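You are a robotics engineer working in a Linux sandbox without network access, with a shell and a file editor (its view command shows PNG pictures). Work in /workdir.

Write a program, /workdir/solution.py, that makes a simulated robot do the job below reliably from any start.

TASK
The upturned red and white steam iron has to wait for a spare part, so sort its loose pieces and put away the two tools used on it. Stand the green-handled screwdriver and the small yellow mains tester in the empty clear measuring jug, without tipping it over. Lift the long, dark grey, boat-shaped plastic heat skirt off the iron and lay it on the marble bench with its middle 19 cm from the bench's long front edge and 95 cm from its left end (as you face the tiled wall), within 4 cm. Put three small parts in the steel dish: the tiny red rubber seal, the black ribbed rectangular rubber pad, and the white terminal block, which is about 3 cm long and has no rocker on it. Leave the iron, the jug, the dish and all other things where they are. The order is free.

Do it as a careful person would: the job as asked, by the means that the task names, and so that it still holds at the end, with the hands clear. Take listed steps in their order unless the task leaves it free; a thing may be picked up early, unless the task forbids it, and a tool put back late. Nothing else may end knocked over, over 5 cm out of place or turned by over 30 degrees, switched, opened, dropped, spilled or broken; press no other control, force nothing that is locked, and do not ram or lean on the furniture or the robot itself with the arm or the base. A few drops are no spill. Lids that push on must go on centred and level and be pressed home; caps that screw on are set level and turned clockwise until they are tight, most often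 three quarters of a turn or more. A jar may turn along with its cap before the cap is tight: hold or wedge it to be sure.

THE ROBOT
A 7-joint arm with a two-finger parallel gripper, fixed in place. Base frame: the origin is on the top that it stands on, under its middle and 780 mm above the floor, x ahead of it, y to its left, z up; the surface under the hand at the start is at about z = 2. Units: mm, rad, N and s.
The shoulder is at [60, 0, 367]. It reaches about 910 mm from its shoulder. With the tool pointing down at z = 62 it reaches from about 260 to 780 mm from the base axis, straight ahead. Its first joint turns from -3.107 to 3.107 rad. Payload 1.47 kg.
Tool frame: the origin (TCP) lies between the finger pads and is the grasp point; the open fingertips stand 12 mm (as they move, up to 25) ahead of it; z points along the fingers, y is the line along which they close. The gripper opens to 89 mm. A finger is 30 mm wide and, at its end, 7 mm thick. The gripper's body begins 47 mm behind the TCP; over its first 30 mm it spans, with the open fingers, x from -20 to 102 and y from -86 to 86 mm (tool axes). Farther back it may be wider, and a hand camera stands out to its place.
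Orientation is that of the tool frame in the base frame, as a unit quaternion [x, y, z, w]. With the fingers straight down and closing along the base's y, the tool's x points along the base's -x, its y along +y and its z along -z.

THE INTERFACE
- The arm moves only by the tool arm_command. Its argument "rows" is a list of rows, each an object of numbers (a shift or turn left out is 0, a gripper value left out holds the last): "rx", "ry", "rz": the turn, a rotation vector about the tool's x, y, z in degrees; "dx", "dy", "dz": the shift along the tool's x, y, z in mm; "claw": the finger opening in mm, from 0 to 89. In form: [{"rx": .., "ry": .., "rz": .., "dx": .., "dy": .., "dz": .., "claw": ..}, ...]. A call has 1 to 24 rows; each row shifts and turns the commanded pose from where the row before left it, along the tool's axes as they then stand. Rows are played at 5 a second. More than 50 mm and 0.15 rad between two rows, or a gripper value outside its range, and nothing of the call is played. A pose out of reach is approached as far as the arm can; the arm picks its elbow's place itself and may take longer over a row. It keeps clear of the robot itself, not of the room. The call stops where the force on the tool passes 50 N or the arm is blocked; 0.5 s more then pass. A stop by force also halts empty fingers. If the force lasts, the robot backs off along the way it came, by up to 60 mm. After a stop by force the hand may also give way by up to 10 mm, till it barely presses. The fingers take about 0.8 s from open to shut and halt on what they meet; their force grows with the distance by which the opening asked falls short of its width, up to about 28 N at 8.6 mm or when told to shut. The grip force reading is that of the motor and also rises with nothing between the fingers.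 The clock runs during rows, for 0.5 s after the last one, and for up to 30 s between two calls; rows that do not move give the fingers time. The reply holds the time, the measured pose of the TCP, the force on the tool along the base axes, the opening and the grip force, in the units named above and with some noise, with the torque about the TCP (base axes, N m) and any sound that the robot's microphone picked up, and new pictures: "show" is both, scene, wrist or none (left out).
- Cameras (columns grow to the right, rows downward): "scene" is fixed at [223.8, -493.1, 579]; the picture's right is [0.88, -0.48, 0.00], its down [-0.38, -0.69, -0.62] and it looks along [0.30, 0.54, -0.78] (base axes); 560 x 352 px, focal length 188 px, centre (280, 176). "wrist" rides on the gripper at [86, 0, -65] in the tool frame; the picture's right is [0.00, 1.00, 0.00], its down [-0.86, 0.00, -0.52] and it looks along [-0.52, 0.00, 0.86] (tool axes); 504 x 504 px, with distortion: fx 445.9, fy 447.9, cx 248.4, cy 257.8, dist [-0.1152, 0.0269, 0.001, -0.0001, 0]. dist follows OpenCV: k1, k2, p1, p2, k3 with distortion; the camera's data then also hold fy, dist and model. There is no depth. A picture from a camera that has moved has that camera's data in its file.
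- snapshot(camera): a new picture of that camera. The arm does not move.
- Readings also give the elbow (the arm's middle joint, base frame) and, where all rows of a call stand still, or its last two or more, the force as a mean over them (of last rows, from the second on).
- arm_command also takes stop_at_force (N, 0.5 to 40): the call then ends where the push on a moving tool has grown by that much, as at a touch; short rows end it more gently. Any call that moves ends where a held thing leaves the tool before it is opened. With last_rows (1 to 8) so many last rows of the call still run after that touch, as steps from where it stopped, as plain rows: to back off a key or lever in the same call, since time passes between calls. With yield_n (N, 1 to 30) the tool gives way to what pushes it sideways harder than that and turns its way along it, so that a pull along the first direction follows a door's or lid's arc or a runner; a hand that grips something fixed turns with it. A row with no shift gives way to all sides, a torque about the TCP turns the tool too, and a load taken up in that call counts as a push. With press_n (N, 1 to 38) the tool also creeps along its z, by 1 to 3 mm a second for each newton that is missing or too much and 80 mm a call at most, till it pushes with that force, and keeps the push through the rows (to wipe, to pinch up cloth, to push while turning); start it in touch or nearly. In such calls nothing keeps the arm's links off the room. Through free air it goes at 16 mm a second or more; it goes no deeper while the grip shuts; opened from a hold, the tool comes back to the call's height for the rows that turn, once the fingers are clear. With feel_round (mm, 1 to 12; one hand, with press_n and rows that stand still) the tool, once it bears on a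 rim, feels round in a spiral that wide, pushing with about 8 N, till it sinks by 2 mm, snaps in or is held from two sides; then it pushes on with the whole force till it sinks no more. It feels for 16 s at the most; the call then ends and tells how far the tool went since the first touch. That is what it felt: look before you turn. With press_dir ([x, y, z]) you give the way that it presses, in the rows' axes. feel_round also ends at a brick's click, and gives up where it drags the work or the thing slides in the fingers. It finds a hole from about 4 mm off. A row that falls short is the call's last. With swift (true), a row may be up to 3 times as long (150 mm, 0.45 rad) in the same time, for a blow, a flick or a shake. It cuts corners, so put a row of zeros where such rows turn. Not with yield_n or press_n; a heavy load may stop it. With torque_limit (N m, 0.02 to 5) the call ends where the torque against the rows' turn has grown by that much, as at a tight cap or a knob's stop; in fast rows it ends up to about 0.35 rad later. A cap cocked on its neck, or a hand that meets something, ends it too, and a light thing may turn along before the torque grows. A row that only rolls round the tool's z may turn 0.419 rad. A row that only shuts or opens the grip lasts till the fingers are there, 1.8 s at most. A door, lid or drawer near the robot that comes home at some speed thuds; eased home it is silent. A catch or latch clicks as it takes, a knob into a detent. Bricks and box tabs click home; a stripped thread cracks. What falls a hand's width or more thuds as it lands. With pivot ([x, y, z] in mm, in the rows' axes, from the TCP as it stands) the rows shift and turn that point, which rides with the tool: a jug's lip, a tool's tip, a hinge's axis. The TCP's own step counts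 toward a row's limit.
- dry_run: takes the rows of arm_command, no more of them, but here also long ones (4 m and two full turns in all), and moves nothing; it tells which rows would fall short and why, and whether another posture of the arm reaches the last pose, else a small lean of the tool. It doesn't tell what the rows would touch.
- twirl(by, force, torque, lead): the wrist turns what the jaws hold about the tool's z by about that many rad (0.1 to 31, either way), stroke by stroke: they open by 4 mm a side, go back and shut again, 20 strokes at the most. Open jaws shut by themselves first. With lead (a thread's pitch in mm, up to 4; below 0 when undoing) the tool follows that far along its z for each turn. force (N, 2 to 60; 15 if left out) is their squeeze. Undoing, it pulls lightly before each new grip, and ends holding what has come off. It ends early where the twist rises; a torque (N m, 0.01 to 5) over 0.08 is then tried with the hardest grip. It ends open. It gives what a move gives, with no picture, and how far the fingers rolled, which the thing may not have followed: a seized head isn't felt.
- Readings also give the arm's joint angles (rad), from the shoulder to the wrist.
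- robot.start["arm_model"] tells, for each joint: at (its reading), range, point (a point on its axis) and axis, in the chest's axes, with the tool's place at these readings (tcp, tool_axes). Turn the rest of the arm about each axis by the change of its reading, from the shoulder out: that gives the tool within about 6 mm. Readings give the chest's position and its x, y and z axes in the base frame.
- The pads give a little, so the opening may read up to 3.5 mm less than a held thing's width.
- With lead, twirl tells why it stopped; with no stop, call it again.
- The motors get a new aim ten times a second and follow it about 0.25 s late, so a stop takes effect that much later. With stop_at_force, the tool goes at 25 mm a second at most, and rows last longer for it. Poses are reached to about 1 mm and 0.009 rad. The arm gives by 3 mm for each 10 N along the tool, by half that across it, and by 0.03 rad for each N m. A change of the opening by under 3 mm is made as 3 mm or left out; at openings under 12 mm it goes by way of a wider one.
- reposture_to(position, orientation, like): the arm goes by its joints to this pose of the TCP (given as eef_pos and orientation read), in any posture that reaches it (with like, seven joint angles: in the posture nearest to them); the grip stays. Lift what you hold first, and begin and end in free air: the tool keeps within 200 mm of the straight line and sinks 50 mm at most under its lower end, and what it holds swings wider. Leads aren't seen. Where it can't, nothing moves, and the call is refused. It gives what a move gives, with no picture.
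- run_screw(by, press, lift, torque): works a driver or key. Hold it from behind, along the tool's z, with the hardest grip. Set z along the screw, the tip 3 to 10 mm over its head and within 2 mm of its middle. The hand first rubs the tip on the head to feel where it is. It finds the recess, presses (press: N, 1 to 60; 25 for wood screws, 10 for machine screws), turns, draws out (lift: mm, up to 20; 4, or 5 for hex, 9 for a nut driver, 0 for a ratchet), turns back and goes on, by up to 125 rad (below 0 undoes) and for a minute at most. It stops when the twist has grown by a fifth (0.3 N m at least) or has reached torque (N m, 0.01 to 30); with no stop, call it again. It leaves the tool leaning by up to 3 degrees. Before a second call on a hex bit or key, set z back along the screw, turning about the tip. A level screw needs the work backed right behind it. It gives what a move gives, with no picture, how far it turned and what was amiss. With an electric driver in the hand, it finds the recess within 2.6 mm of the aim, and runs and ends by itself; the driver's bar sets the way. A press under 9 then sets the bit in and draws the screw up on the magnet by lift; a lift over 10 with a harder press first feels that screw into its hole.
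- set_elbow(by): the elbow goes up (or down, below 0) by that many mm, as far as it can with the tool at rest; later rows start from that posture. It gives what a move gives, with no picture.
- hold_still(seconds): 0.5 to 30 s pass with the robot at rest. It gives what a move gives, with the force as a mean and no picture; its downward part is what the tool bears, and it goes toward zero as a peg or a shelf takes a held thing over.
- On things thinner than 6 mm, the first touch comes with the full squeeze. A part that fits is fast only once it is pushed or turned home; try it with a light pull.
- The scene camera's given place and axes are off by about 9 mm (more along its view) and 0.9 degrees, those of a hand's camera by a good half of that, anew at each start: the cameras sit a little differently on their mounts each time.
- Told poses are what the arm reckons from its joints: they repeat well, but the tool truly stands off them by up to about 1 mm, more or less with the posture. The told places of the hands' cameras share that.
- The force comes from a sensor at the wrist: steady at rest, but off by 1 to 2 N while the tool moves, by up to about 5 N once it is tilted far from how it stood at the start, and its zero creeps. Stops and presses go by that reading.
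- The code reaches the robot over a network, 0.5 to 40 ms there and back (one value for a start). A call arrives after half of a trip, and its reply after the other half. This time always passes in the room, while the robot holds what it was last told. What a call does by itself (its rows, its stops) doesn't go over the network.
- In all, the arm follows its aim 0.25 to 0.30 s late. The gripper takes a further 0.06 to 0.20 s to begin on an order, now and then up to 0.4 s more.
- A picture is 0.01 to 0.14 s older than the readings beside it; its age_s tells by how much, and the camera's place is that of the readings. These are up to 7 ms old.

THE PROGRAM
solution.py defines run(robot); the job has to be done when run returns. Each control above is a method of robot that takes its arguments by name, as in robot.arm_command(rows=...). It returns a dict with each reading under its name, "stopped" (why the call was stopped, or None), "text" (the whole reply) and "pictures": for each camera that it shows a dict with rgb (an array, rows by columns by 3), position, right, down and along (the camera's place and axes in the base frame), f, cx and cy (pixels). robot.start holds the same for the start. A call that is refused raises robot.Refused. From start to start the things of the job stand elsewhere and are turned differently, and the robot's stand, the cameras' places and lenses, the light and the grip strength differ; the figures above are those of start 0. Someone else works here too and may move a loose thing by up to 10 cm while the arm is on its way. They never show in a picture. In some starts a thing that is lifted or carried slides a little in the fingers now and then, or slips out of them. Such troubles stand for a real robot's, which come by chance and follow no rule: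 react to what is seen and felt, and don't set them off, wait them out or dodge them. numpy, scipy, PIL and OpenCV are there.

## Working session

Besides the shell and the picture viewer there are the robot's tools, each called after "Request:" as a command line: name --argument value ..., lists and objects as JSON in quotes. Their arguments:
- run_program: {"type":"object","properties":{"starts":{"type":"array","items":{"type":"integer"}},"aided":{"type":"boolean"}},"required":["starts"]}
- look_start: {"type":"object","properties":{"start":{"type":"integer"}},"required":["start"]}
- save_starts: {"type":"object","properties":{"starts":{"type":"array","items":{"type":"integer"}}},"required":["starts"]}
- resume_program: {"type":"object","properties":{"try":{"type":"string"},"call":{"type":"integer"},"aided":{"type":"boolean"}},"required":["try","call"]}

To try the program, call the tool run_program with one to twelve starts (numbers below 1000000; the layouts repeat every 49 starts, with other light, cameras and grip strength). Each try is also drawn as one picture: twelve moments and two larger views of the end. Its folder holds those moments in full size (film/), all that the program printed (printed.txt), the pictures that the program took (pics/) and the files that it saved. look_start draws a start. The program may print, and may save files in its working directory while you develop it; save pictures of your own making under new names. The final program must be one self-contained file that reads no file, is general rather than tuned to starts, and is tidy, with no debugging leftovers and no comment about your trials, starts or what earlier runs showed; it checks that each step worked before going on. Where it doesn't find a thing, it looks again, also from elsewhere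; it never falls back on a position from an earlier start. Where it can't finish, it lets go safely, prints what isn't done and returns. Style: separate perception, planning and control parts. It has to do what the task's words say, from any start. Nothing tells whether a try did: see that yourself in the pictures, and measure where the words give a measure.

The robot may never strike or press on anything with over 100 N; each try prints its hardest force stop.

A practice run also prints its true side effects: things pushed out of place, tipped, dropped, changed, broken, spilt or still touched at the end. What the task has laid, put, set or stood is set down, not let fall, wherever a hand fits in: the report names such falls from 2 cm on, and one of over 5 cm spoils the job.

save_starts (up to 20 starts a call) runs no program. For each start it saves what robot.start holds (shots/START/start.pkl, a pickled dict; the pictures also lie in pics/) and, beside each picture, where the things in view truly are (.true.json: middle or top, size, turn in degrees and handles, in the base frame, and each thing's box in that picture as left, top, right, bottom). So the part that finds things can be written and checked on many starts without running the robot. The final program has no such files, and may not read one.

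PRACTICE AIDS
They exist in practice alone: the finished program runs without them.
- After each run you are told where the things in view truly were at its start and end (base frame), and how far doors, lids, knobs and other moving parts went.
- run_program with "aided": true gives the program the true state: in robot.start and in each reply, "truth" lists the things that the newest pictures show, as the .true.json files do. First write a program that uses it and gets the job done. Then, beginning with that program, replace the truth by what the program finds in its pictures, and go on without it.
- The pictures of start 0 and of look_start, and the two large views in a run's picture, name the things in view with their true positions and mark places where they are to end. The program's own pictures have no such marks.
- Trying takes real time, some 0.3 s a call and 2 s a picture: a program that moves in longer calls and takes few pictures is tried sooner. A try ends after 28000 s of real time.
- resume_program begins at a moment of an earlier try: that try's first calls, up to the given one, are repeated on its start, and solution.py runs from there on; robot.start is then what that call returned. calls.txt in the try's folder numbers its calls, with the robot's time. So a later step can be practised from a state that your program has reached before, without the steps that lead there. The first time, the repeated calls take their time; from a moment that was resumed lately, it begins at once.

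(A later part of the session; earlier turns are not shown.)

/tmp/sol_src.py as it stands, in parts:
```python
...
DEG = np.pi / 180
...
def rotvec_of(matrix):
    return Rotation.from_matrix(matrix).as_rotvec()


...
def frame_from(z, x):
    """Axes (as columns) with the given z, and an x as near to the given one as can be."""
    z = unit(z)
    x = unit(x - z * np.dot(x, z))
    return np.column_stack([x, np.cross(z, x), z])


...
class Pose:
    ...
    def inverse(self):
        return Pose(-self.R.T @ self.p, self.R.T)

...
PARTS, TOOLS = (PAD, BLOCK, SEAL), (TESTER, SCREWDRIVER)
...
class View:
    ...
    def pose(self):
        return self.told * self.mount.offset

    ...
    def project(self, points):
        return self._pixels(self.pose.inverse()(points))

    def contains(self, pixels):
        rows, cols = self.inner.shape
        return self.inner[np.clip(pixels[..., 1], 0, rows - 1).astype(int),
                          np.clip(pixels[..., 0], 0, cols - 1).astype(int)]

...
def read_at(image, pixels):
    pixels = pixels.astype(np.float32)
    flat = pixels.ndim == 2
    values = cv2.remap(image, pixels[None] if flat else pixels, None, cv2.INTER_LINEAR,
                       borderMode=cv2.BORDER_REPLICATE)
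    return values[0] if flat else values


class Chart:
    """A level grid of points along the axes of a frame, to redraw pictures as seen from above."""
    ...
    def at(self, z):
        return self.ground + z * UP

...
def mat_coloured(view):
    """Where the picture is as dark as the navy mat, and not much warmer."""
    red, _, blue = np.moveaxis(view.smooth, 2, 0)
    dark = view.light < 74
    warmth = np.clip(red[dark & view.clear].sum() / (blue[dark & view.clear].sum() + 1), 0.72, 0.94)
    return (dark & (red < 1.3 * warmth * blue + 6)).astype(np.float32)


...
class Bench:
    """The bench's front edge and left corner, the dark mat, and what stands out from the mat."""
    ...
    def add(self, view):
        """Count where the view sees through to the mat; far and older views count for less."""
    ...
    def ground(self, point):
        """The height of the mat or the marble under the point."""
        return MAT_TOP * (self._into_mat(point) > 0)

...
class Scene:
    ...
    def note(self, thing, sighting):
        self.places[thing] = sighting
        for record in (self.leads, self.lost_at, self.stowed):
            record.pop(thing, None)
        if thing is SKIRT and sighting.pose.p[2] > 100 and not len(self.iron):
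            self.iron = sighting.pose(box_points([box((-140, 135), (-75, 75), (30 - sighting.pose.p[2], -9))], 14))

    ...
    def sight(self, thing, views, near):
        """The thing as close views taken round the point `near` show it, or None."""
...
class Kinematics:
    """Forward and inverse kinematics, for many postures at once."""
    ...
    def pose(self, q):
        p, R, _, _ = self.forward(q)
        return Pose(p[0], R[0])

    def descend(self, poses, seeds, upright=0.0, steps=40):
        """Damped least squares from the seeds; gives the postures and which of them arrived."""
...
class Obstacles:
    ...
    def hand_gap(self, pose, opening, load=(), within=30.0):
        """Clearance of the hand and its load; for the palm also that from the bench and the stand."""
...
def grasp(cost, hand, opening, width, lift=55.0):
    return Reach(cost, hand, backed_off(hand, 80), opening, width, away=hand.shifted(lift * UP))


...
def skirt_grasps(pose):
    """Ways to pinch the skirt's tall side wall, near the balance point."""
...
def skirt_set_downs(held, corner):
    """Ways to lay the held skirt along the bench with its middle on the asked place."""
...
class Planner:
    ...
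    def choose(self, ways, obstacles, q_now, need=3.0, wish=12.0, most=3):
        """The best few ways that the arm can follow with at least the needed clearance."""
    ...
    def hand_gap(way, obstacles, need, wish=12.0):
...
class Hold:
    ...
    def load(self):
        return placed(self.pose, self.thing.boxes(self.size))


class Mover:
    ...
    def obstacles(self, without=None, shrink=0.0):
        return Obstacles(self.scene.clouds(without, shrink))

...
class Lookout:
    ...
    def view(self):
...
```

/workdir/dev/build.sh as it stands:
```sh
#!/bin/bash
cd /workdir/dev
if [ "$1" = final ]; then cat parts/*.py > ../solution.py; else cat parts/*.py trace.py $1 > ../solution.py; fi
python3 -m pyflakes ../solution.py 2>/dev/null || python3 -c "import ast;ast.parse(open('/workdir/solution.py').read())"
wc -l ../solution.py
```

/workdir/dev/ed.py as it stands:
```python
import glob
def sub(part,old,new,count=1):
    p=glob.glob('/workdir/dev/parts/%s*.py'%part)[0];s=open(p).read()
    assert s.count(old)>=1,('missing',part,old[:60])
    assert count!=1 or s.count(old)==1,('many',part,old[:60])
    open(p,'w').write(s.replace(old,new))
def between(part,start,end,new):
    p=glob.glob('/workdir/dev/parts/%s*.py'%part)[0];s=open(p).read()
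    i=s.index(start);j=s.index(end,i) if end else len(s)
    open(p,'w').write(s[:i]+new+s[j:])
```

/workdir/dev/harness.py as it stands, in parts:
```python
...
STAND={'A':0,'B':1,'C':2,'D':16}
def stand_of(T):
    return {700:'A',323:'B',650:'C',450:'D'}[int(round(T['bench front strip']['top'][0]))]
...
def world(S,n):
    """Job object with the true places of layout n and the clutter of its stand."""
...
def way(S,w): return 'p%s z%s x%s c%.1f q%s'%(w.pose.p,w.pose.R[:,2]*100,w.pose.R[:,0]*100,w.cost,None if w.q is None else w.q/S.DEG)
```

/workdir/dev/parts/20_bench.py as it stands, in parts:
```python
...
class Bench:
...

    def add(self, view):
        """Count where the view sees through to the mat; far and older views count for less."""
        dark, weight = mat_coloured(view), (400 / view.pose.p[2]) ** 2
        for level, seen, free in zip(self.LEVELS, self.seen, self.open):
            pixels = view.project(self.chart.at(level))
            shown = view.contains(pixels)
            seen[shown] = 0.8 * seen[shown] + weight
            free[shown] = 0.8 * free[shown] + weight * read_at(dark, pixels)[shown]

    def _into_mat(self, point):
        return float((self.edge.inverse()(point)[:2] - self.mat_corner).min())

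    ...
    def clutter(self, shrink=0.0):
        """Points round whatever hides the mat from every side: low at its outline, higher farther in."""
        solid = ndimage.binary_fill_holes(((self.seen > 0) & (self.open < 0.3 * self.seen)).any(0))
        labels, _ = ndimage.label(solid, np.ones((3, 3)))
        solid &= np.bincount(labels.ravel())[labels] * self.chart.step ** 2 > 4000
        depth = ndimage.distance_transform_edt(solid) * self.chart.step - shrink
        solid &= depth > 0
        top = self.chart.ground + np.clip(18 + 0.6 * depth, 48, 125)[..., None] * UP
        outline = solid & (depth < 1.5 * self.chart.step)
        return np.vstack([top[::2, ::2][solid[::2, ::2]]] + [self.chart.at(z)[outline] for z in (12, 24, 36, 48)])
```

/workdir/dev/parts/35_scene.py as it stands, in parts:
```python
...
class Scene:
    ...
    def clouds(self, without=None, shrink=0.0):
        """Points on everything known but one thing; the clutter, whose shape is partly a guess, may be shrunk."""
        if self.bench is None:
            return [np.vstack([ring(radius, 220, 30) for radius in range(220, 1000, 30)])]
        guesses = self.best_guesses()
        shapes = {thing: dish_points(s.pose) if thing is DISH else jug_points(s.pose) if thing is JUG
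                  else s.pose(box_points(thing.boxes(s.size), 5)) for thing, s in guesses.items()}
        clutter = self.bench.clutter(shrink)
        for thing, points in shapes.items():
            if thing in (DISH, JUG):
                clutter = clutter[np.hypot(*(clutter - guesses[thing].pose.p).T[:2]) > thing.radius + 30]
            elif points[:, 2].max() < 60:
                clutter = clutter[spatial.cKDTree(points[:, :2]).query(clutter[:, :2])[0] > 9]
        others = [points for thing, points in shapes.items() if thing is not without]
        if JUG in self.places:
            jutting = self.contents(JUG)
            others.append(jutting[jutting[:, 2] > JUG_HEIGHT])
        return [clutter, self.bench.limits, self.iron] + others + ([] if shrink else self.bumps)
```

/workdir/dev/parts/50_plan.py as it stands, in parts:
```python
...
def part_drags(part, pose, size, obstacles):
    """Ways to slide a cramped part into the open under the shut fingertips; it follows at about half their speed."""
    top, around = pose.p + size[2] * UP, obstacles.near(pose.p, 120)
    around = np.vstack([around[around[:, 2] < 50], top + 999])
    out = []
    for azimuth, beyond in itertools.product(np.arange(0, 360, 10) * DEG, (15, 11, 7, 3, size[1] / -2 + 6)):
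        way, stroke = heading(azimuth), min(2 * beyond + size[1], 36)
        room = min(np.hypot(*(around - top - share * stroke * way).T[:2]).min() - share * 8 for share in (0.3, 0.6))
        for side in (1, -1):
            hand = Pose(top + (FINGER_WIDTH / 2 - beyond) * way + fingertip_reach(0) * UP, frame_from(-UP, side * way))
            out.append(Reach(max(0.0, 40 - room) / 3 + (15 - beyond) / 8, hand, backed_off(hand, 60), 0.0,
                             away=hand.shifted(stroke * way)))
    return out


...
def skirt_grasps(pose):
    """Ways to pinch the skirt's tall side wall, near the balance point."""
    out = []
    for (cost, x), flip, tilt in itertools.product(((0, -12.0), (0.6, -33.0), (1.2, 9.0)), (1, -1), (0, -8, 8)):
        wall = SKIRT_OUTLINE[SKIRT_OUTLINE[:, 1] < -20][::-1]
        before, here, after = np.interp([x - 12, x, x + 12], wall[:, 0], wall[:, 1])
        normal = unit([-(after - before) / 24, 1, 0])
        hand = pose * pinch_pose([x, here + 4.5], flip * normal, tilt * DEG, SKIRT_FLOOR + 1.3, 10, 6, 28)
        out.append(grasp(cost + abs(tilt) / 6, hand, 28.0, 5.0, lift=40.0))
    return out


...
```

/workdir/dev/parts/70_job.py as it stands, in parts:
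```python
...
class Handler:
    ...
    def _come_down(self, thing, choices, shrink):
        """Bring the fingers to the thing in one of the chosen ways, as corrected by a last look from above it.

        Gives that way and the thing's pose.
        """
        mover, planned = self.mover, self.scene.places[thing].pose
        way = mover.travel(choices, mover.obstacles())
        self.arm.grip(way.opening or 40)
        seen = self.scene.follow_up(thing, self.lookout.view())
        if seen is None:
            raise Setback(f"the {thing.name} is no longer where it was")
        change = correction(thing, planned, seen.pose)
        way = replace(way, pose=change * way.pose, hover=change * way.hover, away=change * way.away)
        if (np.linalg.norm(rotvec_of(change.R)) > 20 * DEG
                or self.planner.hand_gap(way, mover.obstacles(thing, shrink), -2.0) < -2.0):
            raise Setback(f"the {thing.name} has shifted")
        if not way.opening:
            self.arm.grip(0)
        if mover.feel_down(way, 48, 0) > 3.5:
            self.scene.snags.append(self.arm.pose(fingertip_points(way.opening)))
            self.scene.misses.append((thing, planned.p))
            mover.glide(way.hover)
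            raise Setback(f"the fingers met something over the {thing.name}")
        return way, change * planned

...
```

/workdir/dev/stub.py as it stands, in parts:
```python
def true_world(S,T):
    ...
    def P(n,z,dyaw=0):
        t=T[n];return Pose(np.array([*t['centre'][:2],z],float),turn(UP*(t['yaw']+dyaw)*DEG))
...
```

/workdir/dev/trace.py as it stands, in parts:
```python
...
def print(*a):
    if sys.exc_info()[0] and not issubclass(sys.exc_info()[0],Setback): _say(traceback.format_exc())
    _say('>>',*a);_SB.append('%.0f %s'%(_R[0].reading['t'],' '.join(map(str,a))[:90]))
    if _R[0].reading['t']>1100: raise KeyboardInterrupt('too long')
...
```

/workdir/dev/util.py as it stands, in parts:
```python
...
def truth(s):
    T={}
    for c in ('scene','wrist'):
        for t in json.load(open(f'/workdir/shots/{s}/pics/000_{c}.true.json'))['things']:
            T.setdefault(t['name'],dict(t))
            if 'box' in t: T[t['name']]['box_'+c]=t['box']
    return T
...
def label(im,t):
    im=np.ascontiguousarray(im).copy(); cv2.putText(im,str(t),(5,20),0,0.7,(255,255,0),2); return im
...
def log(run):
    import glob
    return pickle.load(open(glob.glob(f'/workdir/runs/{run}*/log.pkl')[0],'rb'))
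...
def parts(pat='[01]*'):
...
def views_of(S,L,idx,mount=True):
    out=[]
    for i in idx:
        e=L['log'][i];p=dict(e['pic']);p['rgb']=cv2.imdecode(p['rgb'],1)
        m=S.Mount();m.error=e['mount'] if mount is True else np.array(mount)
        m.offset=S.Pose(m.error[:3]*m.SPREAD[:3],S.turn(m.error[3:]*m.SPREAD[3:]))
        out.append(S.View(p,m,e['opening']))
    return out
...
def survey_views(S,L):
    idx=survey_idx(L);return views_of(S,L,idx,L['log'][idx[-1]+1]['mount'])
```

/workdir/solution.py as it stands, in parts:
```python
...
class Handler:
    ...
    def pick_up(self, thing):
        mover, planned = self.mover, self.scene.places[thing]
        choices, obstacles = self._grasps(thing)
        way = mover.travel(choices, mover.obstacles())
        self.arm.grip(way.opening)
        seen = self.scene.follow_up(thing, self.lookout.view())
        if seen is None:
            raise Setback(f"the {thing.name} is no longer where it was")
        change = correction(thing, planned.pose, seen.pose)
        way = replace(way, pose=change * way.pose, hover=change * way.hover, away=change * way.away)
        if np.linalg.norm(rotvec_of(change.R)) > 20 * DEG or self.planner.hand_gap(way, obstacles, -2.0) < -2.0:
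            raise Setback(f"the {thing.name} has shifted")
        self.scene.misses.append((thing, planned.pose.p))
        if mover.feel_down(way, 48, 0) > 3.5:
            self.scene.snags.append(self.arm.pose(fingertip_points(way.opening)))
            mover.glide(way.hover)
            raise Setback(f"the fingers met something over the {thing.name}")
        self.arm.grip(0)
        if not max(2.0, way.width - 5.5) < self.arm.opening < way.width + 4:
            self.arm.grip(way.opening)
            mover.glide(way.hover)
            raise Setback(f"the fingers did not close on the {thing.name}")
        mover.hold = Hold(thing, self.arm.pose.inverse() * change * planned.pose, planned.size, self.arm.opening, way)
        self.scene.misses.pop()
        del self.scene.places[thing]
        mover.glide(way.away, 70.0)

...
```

```bash
cd /workdir/dev; sed -n '1,/^def gap_to_points/p' parts/40_kinematics.py
```

```text
# ======================================================================================
# Planning: the arm's kinematics and what it has to keep clear of
# ======================================================================================

class Kinematics:
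    """Forward and inverse kinematics, for many postures at once."""

    def __init__(self, start):
        model = start["arm_model"]
        chest = Pose(np.array(start["chest position"], float), np.array(start["chest axes"], float).T)
        self.rest = np.array(model["at"])
        self.points = chest(model["point"])
        self.axes = unit(model["axis"]) @ chest.R.T
        self.cross = np.array([np.cross(np.eye(3), axis) for axis in self.axes])
        self.tool = chest * Pose(np.array(model["tcp"], float), np.array(model["tool_axes"], float).T)
        self.shoulder = self.points[0]
        self.low, self.high = np.array(model["range"]).T + [[0.15], [-0.15]]
        self.low[3], self.high[3] = 0.66, 2.9        # neither stretched straight nor folded shut
        self.low[5], self.high[5] = -1.2, 2.3        # the hand stays off the forearm

    def forward(self, q):
        """TCP places, tool axes, joint points and joint axes of the postures q (n by 7)."""
        change = np.atleast_2d(q) - self.rest
        R, t = np.tile(np.eye(3), (len(change), 1, 1)), np.zeros((len(change), 3))
        points, axes = [], []
        for point, axis, K, angle in zip(self.points, self.axes, self.cross, change.T):
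            points.append(R @ point + t)
            axes.append(R @ axis)
            R = R @ (np.eye(3) + np.sin(angle)[:, None, None] * K + (1 - np.cos(angle))[:, None, None] * (K @ K))
            t = points[-1] - R @ point
        return R @ self.tool.p + t, R @ self.tool.R, np.stack(points, 1), np.stack(axes, 1)

    def pose(self, q):
        p, R, _, _ = self.forward(q)
        return Pose(p[0], R[0])

    def descend(self, poses, seeds, upright=0.0, steps=40):
        """Damped least squares from the seeds; gives the postures and which of them arrived."""
        goal_p, goal_R = np.array([a.p for a in poses]), np.array([a.R for a in poses])
        q = np.array(np.broadcast_to(seeds, (len(poses), 7)), float)
        for step in range(steps + 1):
            p, R, points, axes = self.forward(q)
            twist = Rotation.from_matrix(goal_R @ R.transpose(0, 2, 1)).as_rotvec()
            error = np.hstack([goal_p - p, 200 * twist])
            arrived = np.linalg.norm(error, axis=1) < 0.8
            if step == steps or (arrived.all() and not (upright and step < steps // 2)):
                return q, arrived
            J = np.concatenate([np.cross(axes, p[:, None] - points), 200 * axes], 2).transpose(0, 2, 1)
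            wish = np.zeros_like(q)
            if step < steps // 2:
                wish[:, 2] = -upright * q[:, 2]
            for _ in range(2):
                gram = J @ J.transpose(0, 2, 1) + 60 * np.eye(6)
                rest = error - (J @ wish[..., None])[..., 0]
                dq = wish + (J.transpose(0, 2, 1) @ np.linalg.solve(gram, rest[..., None]))[..., 0]
                stuck = ((q <= self.low) & (dq < 0)) | ((q >= self.high) & (dq > 0))
                J = J * ~stuck[:, None, :]
            dq *= np.minimum(1, 0.45 / (np.abs(dq).max(1, keepdims=True) + 1e-9))
            q = np.clip(q + dq, self.low, self.high)

    def may_reach(self, pose):
        """A quick test that the wrist can be within the arm's stretch of the shoulder."""
        flange = pose.p - 247 * pose.R[:, 2] - self.shoulder
        along = flange @ pose.R[:, 2]
        return np.hypot(along, np.sqrt(max(flange @ flange - along ** 2, 0)) - 76) < 645

    def postures(self, poses):
        """For each pose, the elbow-up postures that reach it."""
        found = [[] for _ in poses]
        index = [i for i, pose in enumerate(poses) if self.may_reach(pose)]
        seeds, owners = [], []
        for i in index:
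            pose = poses[i]
            azimuth = bearing(pose.p - 200 * pose.R[:, 2] - self.shoulder)
            side = heading(azimuth + np.pi / 2)
            roll = np.arctan2(-pose.R[:, 0] @ side, -pose.R[:, 1] @ side)
            rolls = [roll] if abs(roll) < 2.0 else [2.7, -2.7]
            sway = np.clip(2 * pose.R[:, 2] @ side, -1.2, 1.2)
            for j5, j6, j7 in [(sway, 0.9, r) for r in rolls] + [(-sway, -0.6, r) for r in rolls] + [
                    (np.copysign(2.2, s), 0.7, wrap(roll - np.copysign(2.2, s))) for s in (-1, 1)]:
                seeds.append([azimuth, 0.3, 0, 1.7, j5, j6, j7])
                owners.append(i)
        if seeds:
            solved, arrived = self.descend([poses[i] for i in owners], seeds, upright=0.3)
            for i, q, good in zip(owners, solved, arrived):
                if good and abs(q[2]) < 1.1 and all(np.abs(q - other).max() > 0.3 for other in found[i]):
                    found[i].append(q)
        return found

    def strain(self, q):
        """How awkward a posture is: near a limit, stretched, or with the elbow or wrist turned over."""
        margin = np.minimum(q - self.low, self.high - q)
        return float(np.sum(np.maximum(0, 1 - margin / 0.3) ** 2) + 0.5 * q[2] ** 2 + 0.08 * q[4] ** 2
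                     + 0.5 * max(0.0, 0.3 - q[5]))


def gap_to_points(boxes, points):
```

```bash
cd /workdir/dev; cat > t22.py <<'EOF'
from harness import *
import sys
S=parts('[0-7]*')
j,k=world(S,16);sc=j.scene;P=j.mover.planner;K=j.mover.kinematics
L=pickle.load(open('/workdir/runs/017_start16/log.pkl','rb'))
for t in S.PARTS+S.TOOLS: sc.places.pop(t,None)
for v in views_of(S,L,[i for i,e in enumerate(L['log'][:43]) if i>10 and not e['held']]): sc.bench.add(v)
sc.iron=np.empty((0,3))
pl=sc.sight(S.SKIRT,views_of(S,L,[41,42]),np.array([334,582,160.]));sc.note(S.SKIRT,pl)
sc.bench.corner=S.Pose(np.array([-600,-119,0.]),sc.bench.corner.R)
ob=j.mover.obstacles(S.SKIRT)
ways=S.skirt_grasps(pl.pose)
print(pl.pose.p,pl.pose.R[:,2]*100,[round(P.hand_gap(w,ob,-9),1) for w in ways],[t for t in L['log'][40]['truth'].items() if 'dish' in t[0]][:1], sc.places[S.DISH].pose.p)
for w in P.choose(ways,ob,j.mover.arm.q,.5,most=12):
    sd=S.skirt_set_downs(w.pose.inverse()*pl.pose,sc.bench.corner)
    print(way(S,w),[int(P.hand_gap(s,ob,-99)) for s in sd],[ '%.1f'%s.cost for s in P.choose(sd,ob,w.q,.5,most=3)])
EOF
python3 t22.py | cut -c1-330 | head -5; grep -E "dish:|dish #[0-9]+ x|down" ../runs/017_start16/trace.txt | tail -9 | cut -c1-150; grep "survey done" ../runs/017_start16/trace.txt
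```

```text
[334. 582. 148.] [  3.   1. 100.] [12.0, 12.0, 12.0, 12.0, 12.0, 12.0, 12.0, 12.0, 12.0, 12.0, 12.0, 12.0, 12.0, 12.0, 12.0, 12.0, 12.0, 12.0] [('steel parts dish', {'name': 'steel parts dish', 'centre': [298.0, 199.0, 23.0], 'size': [150.0, 146.0, 42.0], 'yaw': -83.0, 'tilt': 0, 'foot_top_z': [2.0, 44.0]})] [298. 199.   2.]
  242   down p(117 321 30) z(34 0 -94) x(-94 -0 -34) c4.1 q(83 6 8 155 -49 28 -44) short 0.2 
  266   down p(644 210 194) z(54 61 -58) x(34 48 81) c2.3 q(14 8 2 118 80 26 -103) short 11.0 
  322   down p(396 614 175) z(-2 -1 -100) x(85 -52 -2) c4.5 q(61 60 0 38 1 84 92) short 0.2 
  337   down p(385 118 29) z(-0 -0 -100) x(100 3 -0) c2.3 q(20 10 0 154 -0 15 19) short -1.0 
  354 sight steel dish #50 x1: (297 201 2) 0° m0.02 ERR (-1 2) 
  375   down p(438 292 28) z(6 13 -99) x(39 91 14) c6.2 q(38 20 -1 135 13 18 -41) short -0.0 
  388   down p(276 182 44) z(-15 -0 -99) x(-99 -0 15) c5.4 q(45 4 -6 161 15 22 -155) short -1.0 
  394 sight steel dish #56 x1: (297 201 2) 0° m0.02 ERR (-1 2) 
  395 sight steel dish #57 x1: (297 201 2) 0° m-0.01 ERR (-1 2) 
   26 survey done, mat (24 258) edge (-0 -118 0) -0.1 mount [ 0.5  0.1 -1.9 -1.2  0.9  0.3] [4s]
```

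```bash
cd /workdir/dev; python3 - <<'EOF'
from harness import *
S=parts('[0-7]*')
K=S.Kinematics(load(0));print(np.array(load(0)['arm_model']['range']).round(2).tolist())
for lo in (0.66,0.55,0.45,0.35,0.2):
    K.low[3]=lo;out=[]
    for z in (62,220,256):
        r=np.arange(700,830,2.);q,ok=K.descend([S.Pose(np.array([x,0,z]),S.frame_from(-S.UP,np.array([-1.,0,0]))) for x in r],[0,.8,0,1,0,1,0],steps=100)
        out.append(r[ok].max())
    print(lo,out)
EOF
```

```text
[[-3.05, 3.05], [-2.02, 2.06], [-3.05, 3.05], [-0.05, 3.16], [-3.05, 3.05], [-1.66, 3.11], [-3.05, 3.05]]
0.66 [np.float64(774.0), np.float64(770.0), np.float64(762.0)]
0.55 [np.float64(778.0), np.float64(774.0), np.float64(766.0)]
0.45 [np.float64(780.0), np.float64(774.0), np.float64(768.0)]
0.35 [np.float64(780.0), np.float64(774.0), np.float64(768.0)]
0.2 [np.float64(780.0), np.float64(774.0), np.float64(768.0)]
```

```bash
cd /workdir/dev; python3 - <<'EOF'
from ed import *
sub('50_','''    for (cost, x), flip, tilt in itertools.product(((0, -12.0), (0.6, -33.0), (1.2, 9.0)), (1, -1), (0, -8, 8)):''','''    for (cost, x), flip, tilt, roll in itertools.product(
            ((0, -12.0), (0.6, -33.0), (1.2, 9.0)), (1, -1), (0, -8, 8), (0, -4, 4)):''')
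sub('50_','''SKIRT_FLOOR + 1.3, 10, 6, 28)
        out.append(grasp(cost + abs(tilt) / 6, hand''','''SKIRT_FLOOR + 1.3, 10, 6, 28, roll * DEG)
        out.append(grasp(cost + abs(tilt) / 6 + abs(roll) / 3, hand''')
EOF
python3 t22.py | cut -c1-200 | sed -n 2,3p; ./build.sh
```

```text
p[376. 623. 175.] z[  -0.    5. -100.] x[-89.  45.   2.] c2.0 q[ 63.  50.  -0.  56.   2.  72. -91.] [-3, -6, -1, -1, -3, -5, 1, -3, 6, 3, 3, 0, 11, 5, 12, 10, 12, 7] ['4.0', '4.1', '4.3']
p[376. 623. 175.] z[  -0.    5. -100.] x[ 89. -45.  -2.] c2.3 q[63. 50. -0. 56.  2. 72. 89.] [-3, -6, -1, -1, -3, -5, 1, -3, 6, 3, 3, 0, 11, 5, 12, 10, 12, 7] ['3.5', '3.5', '3.6']
2230 ../solution.py
```

Request:
run_program --starts '[81,58,66,86,65]' --aided true

```text
start 81: the program ran to its end; ended at 432 s after 273 calls; force stops 0; side effects: none; picture: runs/021_start81/film.png
truly, at the start (base frame, mm): green screwdriver middle [363.0, 90.0, 17.0], turned 45.0 degrees; measuring jug middle [579.0, -331.0, 75.0], turned -45.0 degrees; yellow mains tester middle [463.0, -209.0, 9.0], turned -45.0 degrees; iron heat skirt middle [648.0, 175.0, 161.0], turned 102.0 degrees; bench front strip top [323.0, -313.0, 0.0], turned -45.0 degrees; red steam seal middle [500.0, -9.0, 6.0], turned 107.0 degrees; steel parts dish middle [382.0, -56.0, 23.0], turned -45.0 degrees; black ribbed rubber pad middle [186.0, -264.0, 6.0], turned 172.0 degrees; terminal block middle [569.0, -152.0, 8.0], turned -61.0 degrees; skirt's neutral contact middle [647.0, 83.0, 153.0], slid to -0.0 (shut 0.0, open 2.0); bit case lid middle [480.0, 197.0, 39.0], turned to -0.0 degrees (shut 0.0, open 165.0); screwdriver bit case middle [472.0, 201.0, 30.0], turned -18.0 degrees; small screw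 middle [494.0, 135.0, 29.0], turned 165.0 degrees; skirt's live contact middle [686.0, 92.0, 153.0], slid to -0.0 (shut 0.0, open 2.0); black cord clamp middle [542.0, 165.0, 29.0], turned -4.0 degrees; iron heel cover middle [555.0, 70.0, 34.0], turned -67.0 degrees
truly, at the end (base frame, mm): green screwdriver middle [582.0, -316.0, 105.0], turned -57.0 degrees; measuring jug middle [579.0, -331.0, 75.0], turned -45.0 degrees; yellow mains tester middle [568.0, -353.0, 70.0], turned 180.0 degrees; iron heat skirt middle [292.0, -200.0, 13.0], turned 128.0 degrees; bench front strip top [323.0, -313.0, 0.0], turned -45.0 degrees; steel parts dish middle [382.0, -56.0, 23.0], turned -45.0 degrees; black ribbed rubber pad middle [404.0, -53.0, 22.0], turned -90.0 degrees; terminal block middle [359.0, -37.0, 22.0], turned 0.0 degrees; black rag middle [778.0, -246.0, 19.0], its own corners [[652.0, -140.0, 5.0], [821.0, -416.0, 5.0], [905.0, -331.0, 5.0], [750.0, -72.0, 29.0]], 56% lying open; iron soleplate middle [599.0, -15.0, 35.0], turned -168.0 degrees; small screw middle [780.0, -106.0, 29.0], turned -95.0 degrees
truly, parts that move: skirt's neutral contact slides from 0 (shut) to 2 (open) mm: -0 at the start, -0 to -0 on the way, -0 at the end; bit case lid turns from 0 (shut) to 165 (open) degrees: -0 at the start, -0 to -0 on the way, -0 at the end; skirt's live contact slides from 0 (shut) to 2 (open) mm: -0 at the start, -0 to -0 on the way, -0 at the end; large fibre router back antenna turns from 18 (shut) to 95 (open) degrees: 17.7 at the start, 17.7 to 17.7 on the way, 17.7 at the end; round modem antenna turns from 85 (shut) to 95 (open) degrees: 85.1 at the start, 85.1 to 85.1 on the way, 85.1 at the end; steel terminal screw turns from 0 (shut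) to 1080 (open) degrees: 0 at the start, 0 to 0 on the way, 0 at the end; top right small parts cabinet drawer slides from 0 (shut) to 125 (open) mm: 0 at the start, 0 to 0 on the way, 0 at the end; large fibre router power button slides from 0 (shut) to 2 (open) mm: -0 at the start, -0 to -0 on the way, -0 at the end
277 the green screwdriver has shifted | 432 All is put away. cpu 110

start 58: the program ran to its end; ended at 477 s after 338 calls; force stops 0; side effects: none; picture: runs/021_start58/film.png
truly, at the start (base frame, mm): green screwdriver middle [363.0, 90.0, 17.0], turned 45.0 degrees; measuring jug middle [579.0, -331.0, 75.0], turned -45.0 degrees; yellow mains tester middle [463.0, -209.0, 9.0], turned -45.0 degrees; iron heat skirt middle [648.0, 175.0, 161.0], turned 102.0 degrees; bench front strip top [323.0, -313.0, 0.0], turned -45.0 degrees; red steam seal middle [480.0, -109.0, 6.0], turned 75.0 degrees; steel parts dish middle [382.0, -56.0, 23.0], turned -45.0 degrees; black ribbed rubber pad middle [528.0, -420.0, 6.0], turned 138.0 degrees; terminal block middle [594.0, -79.0, 8.0], turned 120.0 degrees; bit case lid middle [480.0, 197.0, 39.0], turned to -0.0 degrees (shut 0.0, open 165.0); screwdriver bit case middle [472.0, 201.0, 30.0], turned -18.0 degrees; skirt's neutral contact middle [647.0, 83.0, 153.0], slid to -0.0 (shut 0.0, open 2.0); small screw middle [494.0, 135.0, 29.0], turned 165.0 degrees; large fibre router front antenna middle [313.0, 414.0, 58.0], turned to 4.4 degrees (shut 4.0, open 95.0); large fibre router middle [416.0, 412.0, 51.0], turned 5.0 degrees; black cord clamp middle [542.0, 165.0, 29.0], turned -4.0 degrees
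truly, at the end (base frame, mm): green screwdriver middle [581.0, -315.0, 105.0], turned -57.0 degrees; measuring jug middle [579.0, -331.0, 75.0], turned -45.0 degrees; yellow mains tester middle [569.0, -356.0, 70.0], turned 180.0 degrees; iron heat skirt middle [291.0, -202.0, 13.0], turned 129.0 degrees; bench front strip top [323.0, -313.0, 0.0], turned -45.0 degrees; steel parts dish middle [382.0, -56.0, 23.0], turned -45.0 degrees; black ribbed rubber pad middle [373.0, -44.0, 22.0], turned 167.0 degrees; terminal block middle [399.0, -13.0, 25.0], turned -176.0 degrees; skirt's live contact middle [362.0, -260.0, 5.0], slid to -0.0 (shut 0.0, open 2.0); black rag middle [778.0, -246.0, 19.0], its own corners [[652.0, -140.0, 5.0], [821.0, -416.0, 5.0], [905.0, -331.0, 5.0], [750.0, -72.0, 29.0]], 56% lying open; iron soleplate middle [599.0, -15.0, 35.0], turned -168.0 degrees
truly, parts that move: bit case lid turns from 0 (shut) to 165 (open) degrees: -0 at the start, -0 to -0 on the way, -0 at the end; skirt's neutral contact slides from 0 (shut) to 2 (open) mm: -0 at the start, -0 to -0 on the way, -0 at the end; large fibre router front antenna turns from 4 (shut) to 95 (open) degrees: 4.4 at the start, 4.4 to 4.4 on the way, 4.4 at the end; skirt's live contact slides from 0 (shut) to 2 (open) mm: -0 at the start, -0 to -0 on the way, -0 at the end; large fibre router back antenna turns from 18 (shut) to 95 (open) degrees: 17.7 at the start, 17.7 to 17.7 on the way, 17.7 at the end; round modem antenna turns from 85 (shut) to 95 (open) degrees: 85.1 at the start, 85.1 to 85.1 on the way, 85.1 at the end; steel terminal screw turns from 0 (shut) to 1080 (open) degrees: 0 at the start, 0 to 0 on the way, 0 at the end; top right small parts cabinet drawer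 slides from 0 (shut) to 125 (open) mm: 0 at the start, 0 to 0 on the way, 0 at the end
98 the white terminal block has shifted | 108 the white terminal block has shifted | 119 the white terminal block has shifted | 129 the white terminal block has shifted | 149 the fingers did not close on the red rubber seal, but to 0 mm | 477 All is put away. cpu 84

start 66: the program ran to its end; ended at 596 s after 386 calls; force stops 0; side effects: none; picture: runs/021_start66/film.png
truly, at the start (base frame, mm): green screwdriver middle [363.0, 90.0, 17.0], turned 45.0 degrees; measuring jug middle [579.0, -331.0, 75.0], turned -45.0 degrees; yellow mains tester middle [463.0, -209.0, 9.0], turned -45.0 degrees; iron heat skirt middle [648.0, 175.0, 161.0], turned 102.0 degrees; bench front strip top [323.0, -313.0, 0.0], turned -45.0 degrees; red steam seal middle [516.0, -61.0, 6.0], turned -168.0 degrees; steel parts dish middle [382.0, -56.0, 23.0], turned -45.0 degrees; black ribbed rubber pad middle [533.0, -449.0, 6.0], turned 6.0 degrees; terminal block middle [602.0, -87.0, 8.0], turned 6.0 degrees
truly, at the end (base frame, mm): green screwdriver middle [580.0, -327.0, 105.0], turned -122.0 degrees; measuring jug middle [579.0, -331.0, 75.0], turned -45.0 degrees; yellow mains tester middle [597.0, -305.0, 70.0], turned -61.0 degrees; iron heat skirt middle [293.0, -200.0, 13.0], turned 130.0 degrees; bench front strip top [323.0, -313.0, 0.0], turned -45.0 degrees; steel parts dish middle [382.0, -56.0, 23.0], turned -45.0 degrees; black ribbed rubber pad middle [403.0, -55.0, 22.0], turned 90.0 degrees; terminal block middle [346.0, -54.0, 22.0], turned -120.0 degrees; black rag middle [778.0, -246.0, 19.0], its own corners [[652.0, -140.0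, 5.0], [821.0, -416.0, 5.0], [905.0, -331.0, 5.0], [750.0, -72.0, 29.0]], 56% lying open; iron soleplate middle [599.0, -15.0, 35.0], turned -168.0 degrees; small screw middle [780.0, -106.0, 29.0], turned -95.0 degrees
truly, parts that move: steel terminal screw turns from 0 (shut) to 1080 (open) degrees: 0 at the start, 0 to 0 on the way, 0 at the end; large fibre router back antenna turns from 18 (shut) to 95 (open) degrees: 17.7 at the start, 17.7 to 17.7 on the way, 17.7 at the end; round modem antenna turns from 85 (shut) to 95 (open) degrees: 85.1 at the start, 85.1 to 85.1 on the way, 85.1 at the end; bit case lid turns from 0 (shut) to 165 (open) degrees: -0 at the start, -0 to -0 on the way, -0 at the end; skirt's neutral contact slides from 0 (shut) to 2 (open) mm: -0 at the start, -0 to -0 on the way, -0 at the end; skirt's live contact slides from 0 (shut) to 2 (open) mm: -0 at the start, -0 to -0 on the way, -0 at the end; large fibre router power button slides from 0 (shut) to 2 (open) mm: -0 at the start, -0 to -0 on the way, -0 at the end; large fibre router front antenna turns from 4 (shut) to 95 (open) degrees: 4.4 at the start, 4.4 to 4.4 on the way, 4.4 at the end
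68 the fingers did not close on the black rubber pad, but to 0 mm | 118 the white terminal block has shifted | 128 the white terminal block has shifted | 138 the white terminal block has shifted | 149 the white terminal block has shifted | 276 the green screwdriver has shifted | ...9 | 466 the fingers met something over the white terminal block | 596 All is put away. cpu 148

start 86: the program ran to its end; ended at 327 s after 233 calls; force stops 0; side effects: none; picture: runs/021_start86/film.png
truly, at the start (base frame, mm): green screwdriver middle [443.0, 70.0, 17.0], turned 90.0 degrees; measuring jug middle [893.0, -75.0, 75.0], turned 0.0 degrees; yellow mains tester middle [725.0, -71.0, 9.0], turned 0.0 degrees; iron heat skirt middle [584.0, 332.0, 161.0], turned 147.0 degrees; bench front strip top [700.0, -243.0, 0.0], turned 0.0 degrees; red steam seal middle [699.0, 15.0, 6.0], turned 92.0 degrees; steel parts dish middle [560.0, -20.0, 23.0], turned 0.0 degrees; black ribbed rubber pad middle [714.0, -251.0, 6.0], turned -161.0 degrees; terminal block middle [766.0, 114.0, 8.0], turned -66.0 degrees
truly, at the end (base frame, mm): green screwdriver middle [893.0, -79.0, 105.0], turned -122.0 degrees; measuring jug middle [894.0, -75.0, 75.0], turned 1.0 degrees; yellow mains tester middle [910.0, -60.0, 70.0], turned -70.0 degrees; iron heat skirt middle [599.0, -187.0, 13.0], turned 174.0 degrees; bench front strip top [700.0, -243.0, 0.0], turned 0.0 degrees; steel parts dish middle [560.0, -20.0, 23.0], turned 0.0 degrees; black ribbed rubber pad middle [585.0, -23.0, 22.0], turned -90.0 degrees; terminal block middle [532.0, 3.0, 22.0], turned 0.0 degrees; skirt's live contact middle [690.0, -177.0, 5.0], slid to -0.0 (shut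 0.0, open 2.0); black rag middle [975.0, 126.0, 19.0], its own corners [[810.0, 112.0, 5.0], [1125.0, 36.0, 5.0], [1124.0, 156.0, 5.0], [832.0, 229.0, 29.0]], 56% lying open; iron soleplate middle [685.0, 163.0, 35.0], turned -123.0 degrees
truly, parts that move: bit case lid turns from 0 (shut) to 165 (open) degrees: -0 at the start, -0 to -0 on the way, -0 at the end; skirt's neutral contact slides from 0 (shut) to 2 (open) mm: -0 at the start, -0 to -0 on the way, -0 at the end; skirt's live contact slides from 0 (shut) to 2 (open) mm: -0 at the start, -0 to -0 on the way, -0 at the end; round modem antenna turns from 85 (shut) to 95 (open) degrees: 85.1 at the start, 85.1 to 85.1 on the way, 85.1 at the end; large fibre router back antenna turns from 18 (shut) to 95 (open) degrees: 17.7 at the start, 17.7 to 17.7 on the way, 17.7 at the end; pliers handle turns from 0 (shut) to 32 (open) degrees: 0 at the start, 0 to 0 on the way, 0 at the end; steel terminal screw turns from 0 (shut) to 1080 (open) degrees: 0 at the start, 0 to 0 on the way, 0 at the end; brass terminal screw turns from 0 (shut) to 1080 (open) degrees: 360 at the start, 360 to 360 on the way, 360 at the end
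327 All is put away. cpu 39

start 65: the program ran to its end; ended at 348 s after 233 calls; force stops 0; side effects: none; picture: runs/021_start65/film.png
truly, at the start (base frame, mm): green screwdriver middle [193.0, 320.0, 17.0], turned 90.0 degrees; measuring jug middle [643.0, 175.0, 75.0], turned 0.0 degrees; yellow mains tester middle [475.0, 179.0, 9.0], turned 0.0 degrees; iron heat skirt middle [334.0, 582.0, 161.0], turned 147.0 degrees; bench front strip top [450.0, 7.0, 0.0], turned 0.0 degrees; steel parts dish middle [298.0, 199.0, 23.0], turned -83.0 degrees; black ribbed rubber pad middle [454.0, 49.0, 6.0], turned -113.0 degrees; terminal block middle [439.0, 293.0, 8.0], turned 67.0 degrees
truly, at the end (base frame, mm): green screwdriver middle [622.0, 187.0, 105.0], turned 32.0 degrees; measuring jug middle [643.0, 175.0, 75.0], turned 0.0 degrees; yellow mains tester middle [628.0, 208.0, 70.0], turned 0.0 degrees; iron heat skirt middle [349.0, 55.0, 13.0], turned 179.0 degrees; bench front strip top [450.0, 7.0, 0.0], turned 0.0 degrees; steel parts dish middle [298.0, 199.0, 23.0], turned -83.0 degrees; black ribbed rubber pad middle [317.0, 198.0, 22.0], turned -91.0 degrees; skirt's live contact middle [439.0, 74.0, 5.0], slid to -0.0 (shut 0.0, open 2.0); black rag middle [725.0, 376.0, 19.0], its own corners [[560.0, 362.0, 5.0], [875.0, 286.0, 5.0], [874.0, 406.0, 5.0], [582.0, 479.0, 29.0]], 56% lying open; iron soleplate middle [435.0, 413.0, 35.0], turned -123.0 degrees
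truly, parts that move: skirt's neutral contact slides from 0 (shut) to 2 (open) mm: -0 at the start, -0 to -0 on the way, -0 at the end; skirt's live contact slides from 0 (shut) to 2 (open) mm: -0 at the start, -0 to -0 on the way, -0 at the end; bit case lid turns from 0 (shut) to 165 (open) degrees: -0 at the start, -0 to -0 on the way, -0 at the end; large fibre router back antenna turns from 18 (shut) to 95 (open) degrees: 17.7 at the start, 17.7 to 17.7 on the way, 17.7 at the end; steel terminal screw turns from 0 (shut) to 1080 (open) degrees: 0 at the start, 0 to 0 on the way, 0 at the end; brass terminal screw turns from 0 (shut) to 1080 (open) degrees: 360 at the start, 360 to 360 on the way, 360 at the end; pliers handle turns from 0 (shut) to 32 (open) degrees: 0 at the start, 0 to 0 on the way, 0 at the end; large fibre router front antenna turns from 4 (shut) to 95 (open) degrees: 4.4 at the start, 4.4 to 4.4 on the way, 4.4 at the end
348 All is put away. cpu 55
```

```bash
cd /workdir; sed -n '/sight black/,$p' runs/021_start66/trace.txt | grep -v "grasps [1-9]" | sed -n '1,5p;11,22p' | cut -c1-130; echo ...; awk '$1>255 && $1<290' runs/021_start66/trace.txt | cut -c1-130 | head -5;  awk '$1>395 && $1<560' runs/021_start66/trace.txt | grep -v "grasps [1-9]" | cut -c1-130 | head -32; echo; awk '$1>88 && $1<152' runs/021_start58/trace.txt | cut -c1-130 | sed -n '1,4p;16,30p'
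```

```text
   52 sight black #13 x1: (531 -451 0) 6° m0.44 ERR (-2 -2) 
   58   follow #14: (534 -450 0) 6° m0.64 ERR (1 -1) 
   63   down p(531 -451 25) z(14 2 -99) x(98 11 14) c1.6 q(-46 47 -1 88 11 41 -60) short 0.3 
   68 >> the fingers did not close on the black rubber pad, but to 0 mm
   72 sight black #15 x1: (469 -391 0) 7° m0.47 ERR (0 -2) 
  110 sight steel dish #18 x1: (383 -59 2) 0° m-0.14 ERR (1 -3) 
  110   in dish #18 black: (20 3 14) m0.86 
  112 sight white #19 x1: (603 -89 2) 6° m0.35 ERR (1 -2) 
  112   grasps 0 (0, 4.0, 0.3) 
  118   follow #20: (602 -89 2) -174° m0.26 ERR (0 -2) 
  118 >> the white terminal block has shifted
  122 sight white #21 x1: (602 -89 2) 6° m0.34 ERR (0 -2) 
  122   grasps 0 (0, 4.0, 0.3) 
  128   follow #22: (603 -89 2) -175° m0.21 ERR (1 -2) 
  128 >> the white terminal block has shifted
  133 sight white #23 x1: (603 -89 2) -175° m0.25 ERR (1 -2) 
  133   grasps 0 (0, 4.0, 0.3) 
...
  276   follow #38: (362 89 16) -45° m0.27 ERR (-1 -1) 
  276 >> the green screwdriver has shifted
  284 sight green #39 x1: (363 89 16) -45° m0.27 ERR (-0 -1) 
  284   grasps 0 (0, 4.0, 0.3) 
  284   grasps 0 (0, 0.5, 0.7) 
  403 sight heat skirt #51 x2: (646 172 148) 102° m0.17 ERR (1 -3) 
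  403   skirt error 529 
  410   follow #52: (646 171 148) 102° m0.17 ERR (1 -4) 
  415   down p(705 172 176) z(-1 0 -100) x(31 -95 -1) c1.9 q(15 45 -0 64 0 72 87) short 0.1 
  417   holds w 4.3 
  428   down p(349 -175 29) z(0 0 -100) x(71 -71 -0) c1.4 q(-31 9 -0 156 1 15 13) short 1.4 
  441 sight heat skirt #54 x2: (293 -203 -2) 130° m0.05 ERR (0 -3) 
  441   skirt error 7 
  445 sight steel dish #55 x1: (382 -59 2) 0° m-0.15 ERR (0 -3) 
  445   in dish #55 black: (21 3 14) m0.88 
  445   in dish #55 red: (-19 -7 26) m0.42 
  450 sight measuring jug #57 x2: (578 -332 2) -46° m0.50 ERR (-1 -1) 
  450   in jug #57 yellow: tilt 14 {'centre': [597.0, -305.0, 70.0], 'tilt': 165} 
  450   in jug #57 green: tilt 25 {'centre': [580.0, -327.0, 105.0], 'tilt': 149} 
  453 sight white #58 x1: (602 -88 2) 6° m0.27 ERR (0 -1) 
  453   grasps 0 (0, 4.0, 0.3) 
  460   follow #59: (602 -89 2) 6° m0.27 ERR (-0 -2) 
  465   down p(602 -89 38) z(0 0 -100) x(76 65 0) c7.6 q(-9 35 -0 109 -0 36 -49) short 12.7 
  466 >> the fingers met something over the white terminal block
  471 sight white #60 x1: (602 -88 2) -175° m0.34 ERR (-0 -1) 
  471   grasps 0 (0, 4.0, 0.3) 
  479   follow #61: (601 -89 2) -174° m0.34 ERR (-1 -2) 
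  485   down p(602 -106 38) z(0 0 -100) x(-0 100 0) c12.8 q(-11 35 -0 109 -0 36 -101) short 0.7 
  487   slid True 
  492 sight white #62 x1: (602 -88 2) -175° m0.29 ERR (0 -2) 
  492   grasps 0 (0, 4.0, 0.3) 
  499   follow #63: (602 -89 2) -174° m0.29 ERR (-0 -3) 
  505   down p(602 -106 38) z(0 0 -100) x(-1 100 0) c12.4 q(-11 35 -0 109 -0 36 -101) short -0.2 
  508   slid True 
  512 sight white #64 x1: (602 -89 2) -175° m0.20 ERR (0 -2) 
  512   grasps 0 (0, 4.0, 0.3) 
  520   follow #65: (602 -89 2) -174° m0.20 ERR (-0 -2) 

   91 sight steel dish #16 x1: (382 -59 2) 0° m-0.09 ERR (-0 -3) 
   91   in dish #16 black: (-10 12 14) m0.35 
   92 sight white #17 x1: (595 -81 2) 121° m0.33 ERR (1 -2) 
   92   grasps 0 (0, 4.0, 0.3) 
  124   grasps 0 (0, 4.0, 0.3) 
  129   follow #24: (595 -81 2) 120° m0.23 ERR (1 -2) 
  129 >> the white terminal block has shifted
  133 sight red #25 x1: (480 -112 2) 170° m0.50 ERR (0 -3) 
  133   grasps 3 (0, 4.0, 0.3) 
  141   follow #26: (480 -112 2) -30° m0.71 ERR (0 -3) 
  145   down p(480 -112 27) z(0 0 -100) x(58 -81 0) c1.1 q(-15 18 -0 136 0 26 40) short 0.6 
  149 >> the fingers did not close on the red rubber seal, but to 0 mm
```

```bash
cd /workdir/dev; cat > t23.py <<'EOF'
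from harness import *
import sys
S=parts('[0-7]*')
rules=[(2,.8,.3),(0,.8,.3),(0,.9,.2),(0,1,.2),(1,.9,.2),(0,1,.12)]
res={r:[] for r in rules}
for run in sys.argv[1:]:
    L=pickle.load(open('/workdir/runs/'+run+'/log.pkl','rb'));n=int(run.split('start')[1])
    W=true_world(S,{**truth(STAND[stand_of(truth(n%49))]),**truth(n%49)});c=W['bench']
    V=survey_views(S,L);ns=len(V);V+=views_of(S,L,[i for i,e in enumerate(L['log'][:42]) if i>=ns and not e['held']])
    ch=S.Chart(c,(700,400),(1250,640),4.);D=[]
    for v in V:
        dark=S.mat_coloured(v);px=[v.project(ch.at(z)) for z in S.Bench.LEVELS]
        D.append((np.array([v.contains(p) for p in px]),np.array([S.read_at(dark,p) for p in px]),400/v.pose.p[2]))
    for r in rules:
        seen=np.zeros((5,)+ch.shape);op=seen.copy();out=[]
        for i,(sh,d,w) in enumerate(D):
            w=w**r[0];seen[sh]=r[1]*seen[sh]+w;op[sh]=r[1]*op[sh]+w*d[sh]
            if i<ns+2: continue
            solid=((seen>0)&(op<r[2]*seen)).any(0);lab,_=S.ndimage.label(solid,np.ones((3,3)));solid&=np.bincount(lab.ravel())[lab]*16>14000
            P=c.inverse()(ch.ground[solid])[:,:2]
            out.append([np.hypot(*(P-q).T).min() for q in ((1100,485),(940,465),(1025,450),(1147,455),(760,470))])
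        res[r].append(np.percentile(out,[5,50,95],axis=0).T)
for r in rules:
    a=np.array(res[r]);print(r,' '.join('[%2.0f %2.0f %2.0f %2.0f %2.0f]'%(a[:,k,0].min(),a[:,k,0].mean(),a[:,k,1].mean(),a[:,k,2].mean(),a[:,k,2].max()) for k in range(5)))
EOF
export OMP_NUM_THREADS=1 OPENBLAS_NUM_THREADS=1; python3 t23.py 021_start66 021_start58 021_start81 021_start86 021_start65 017_start1 017_start2 018_start35
```

```text
(2, 0.8, 0.3) [ 1  4  9 15 21] [ 1  1  6 13 17] [ 2 11 14 16 21] [ 6  9 11 14 25] [ 2  3 23 24 28]
(0, 0.8, 0.3) [ 1  9 12 17 22] [ 1  6  9 17 19] [10 14 15 17 20] [ 9 10 11 15 50] [21 23 24 24 28]
(0, 0.9, 0.2) [ 1 12 15 17 23] [ 7 11 15 17 19] [11 15 16 17 22] [ 9 10 15 16 50] [21 24 25 25 28]
(0, 1, 0.2) [ 1 14 16 17 23] [15 17 17 17 19] [13 16 16 17 19] [ 9 10 15 16 53] [22 24 25 25 28]
(1, 0.9, 0.2) [ 1 11 14 17 23] [ 3  8 11 18 19] [11 14 16 17 22] [ 9 10 14 17 50] [20 23 24 25 28]
(0, 1, 0.12) [ 3 16 17 18 23] [15 17 17 18 19] [13 16 16 17 22] [ 9 10 16 16 53] [24 25 25 25 28]
```

```bash
cd /workdir/dev; python3 - <<'EOF'
from ed import *
between('20_','    def add(self, view):','    def _into_mat','''    def add(self, view):
        """Count where the view sees through to the mat; older views count for a little less."""
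        dark = mat_coloured(view)
        for level, seen, free in zip(self.LEVELS, self.seen, self.open):
            pixels = view.project(self.chart.at(level))
            shown = view.contains(pixels)
            seen[shown] = 0.97 * seen[shown] + 1
            free[shown] = 0.97 * free[shown] + read_at(dark, pixels)[shown]

''')
sub('20_','self.open < 0.3 * self.seen','self.open < 0.18 * self.seen')
sub('35_',"query(clutter[:, :2])[0] > 9]","query(clutter[:, :2])[0] > (5 if thing in PARTS else 9)]")
sub('35_',"                clutter = clutter[spatial.cKDTree(points[:, :2]).query(clutter[:, :2])[0] > (5 if thing in PARTS else 9)]","""                apart = spatial.cKDTree(points[:, :2]).query(clutter[:, :2])[0]
                clutter = clutter[apart > (5 if thing in PARTS else 9)]""")
sub('50_',"(15, 11, 7, 3, size[1] / -2 + 6)","(15, 11, 7, 3, 0)")
sub('70_',"mover, planned = self.mover, self.scene.places[thing].pose\n","mover, planned, obstacles = self.mover, self.scene.places[thing].pose, self.mover.obstacles(thing, shrink)\n")
sub('70_','''        if (np.linalg.norm(rotvec_of(change.R)) > 20 * DEG
                or self.planner.hand_gap(way, mover.obstacles(thing, shrink), -2.0) < -2.0):''','''        if np.linalg.norm(rotvec_of(change.R)) > 20 * DEG or self.planner.hand_gap(way, obstacles, -2.0) < -2.0:''')
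EOF
cat > t24.py <<'EOF'
import pickle,sys,glob,numpy as np
# mount errors seen as part errors, per run
import re
for f in sorted(glob.glob('/workdir/runs/0[12]*/trace.txt')):
    t=open(f).read()
    e=np.array([[int(a),int(b)] for a,b in re.findall(r'follow.*ERR \((-?\d+) (-?\d+)\)',t)]+[[99,99]]);e=e[abs(e).max(1)<12]
    if len(e)>2: print(f.split('/')[3],len(e),e.mean(0).round(1),e.std(0).round(1),re.findall(r'mount \[.*',t)[-1][:60])
EOF
python3 t24.py
```

```text
017_start1 20 [1.8 0.9] [0.7 0.4] mount [-0.4 -0.2 -2.8 -1.2 -1.2  1. ]
017_start16 13 [0. 1.] [0.8 0.8] mount [-0.1 -0.2 -1.5 -1.1  1.3  0.1]
017_start2 11 [-0.2 -0.6] [1.2 1.1] mount [-0.7 -1.1  1.8 -1.   0.  -0.1]
017_start35 6 [0.5 1. ] [1.4 0.8] mount [ 1.4 -0.6 -0.9  1.1 -0.1 -0.5]
018_start1 10 [1.4 0.6] [0.7 0.7] mount [-0.3 -0.3 -2.9 -1.3 -1.2  1. ]
018_start32 16 [ 1.1 -0.4] [1.3 1.1] mount [-2.2 -1.2 -1.3  0.1 -0.3 -0.2]
018_start35 8 [0.2 1.9] [1.2 0.8] mount [ 1.4 -0.6 -0.9  1.1 -0.3 -0.5]
018_start9 12 [-0.4  0.8] [1.1 0.6] mount [ 0.9 -0.2  3.7 -0.9  0.8 -0.8]
021_start58 14 [-0.2 -2.2] [0.8 0.7] mount [-1.  -0.1  1.3 -0.5  0.4 -0.3]
021_start65 7 [-1.1  0.6] [0.6 1.5] mount [-0.  -0.5  1.4  0.1  1.   0.3]
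021_start66 21 [ 0.  -2.2] [0.8 0.7] mount [ 0.4 -0.9 -0.7 -1.6  0.5 -0.2]
021_start81 10 [-1.3  1. ] [1.  0.8] mount [ 0.6  0.2 -0.1 -0.6 -0.6  0.6]
021_start86 10 [1.1 0. ] [0.8 0.9] mount [ 0.7  0.4 -0.3 -0.3  0.1 -0.3]
```

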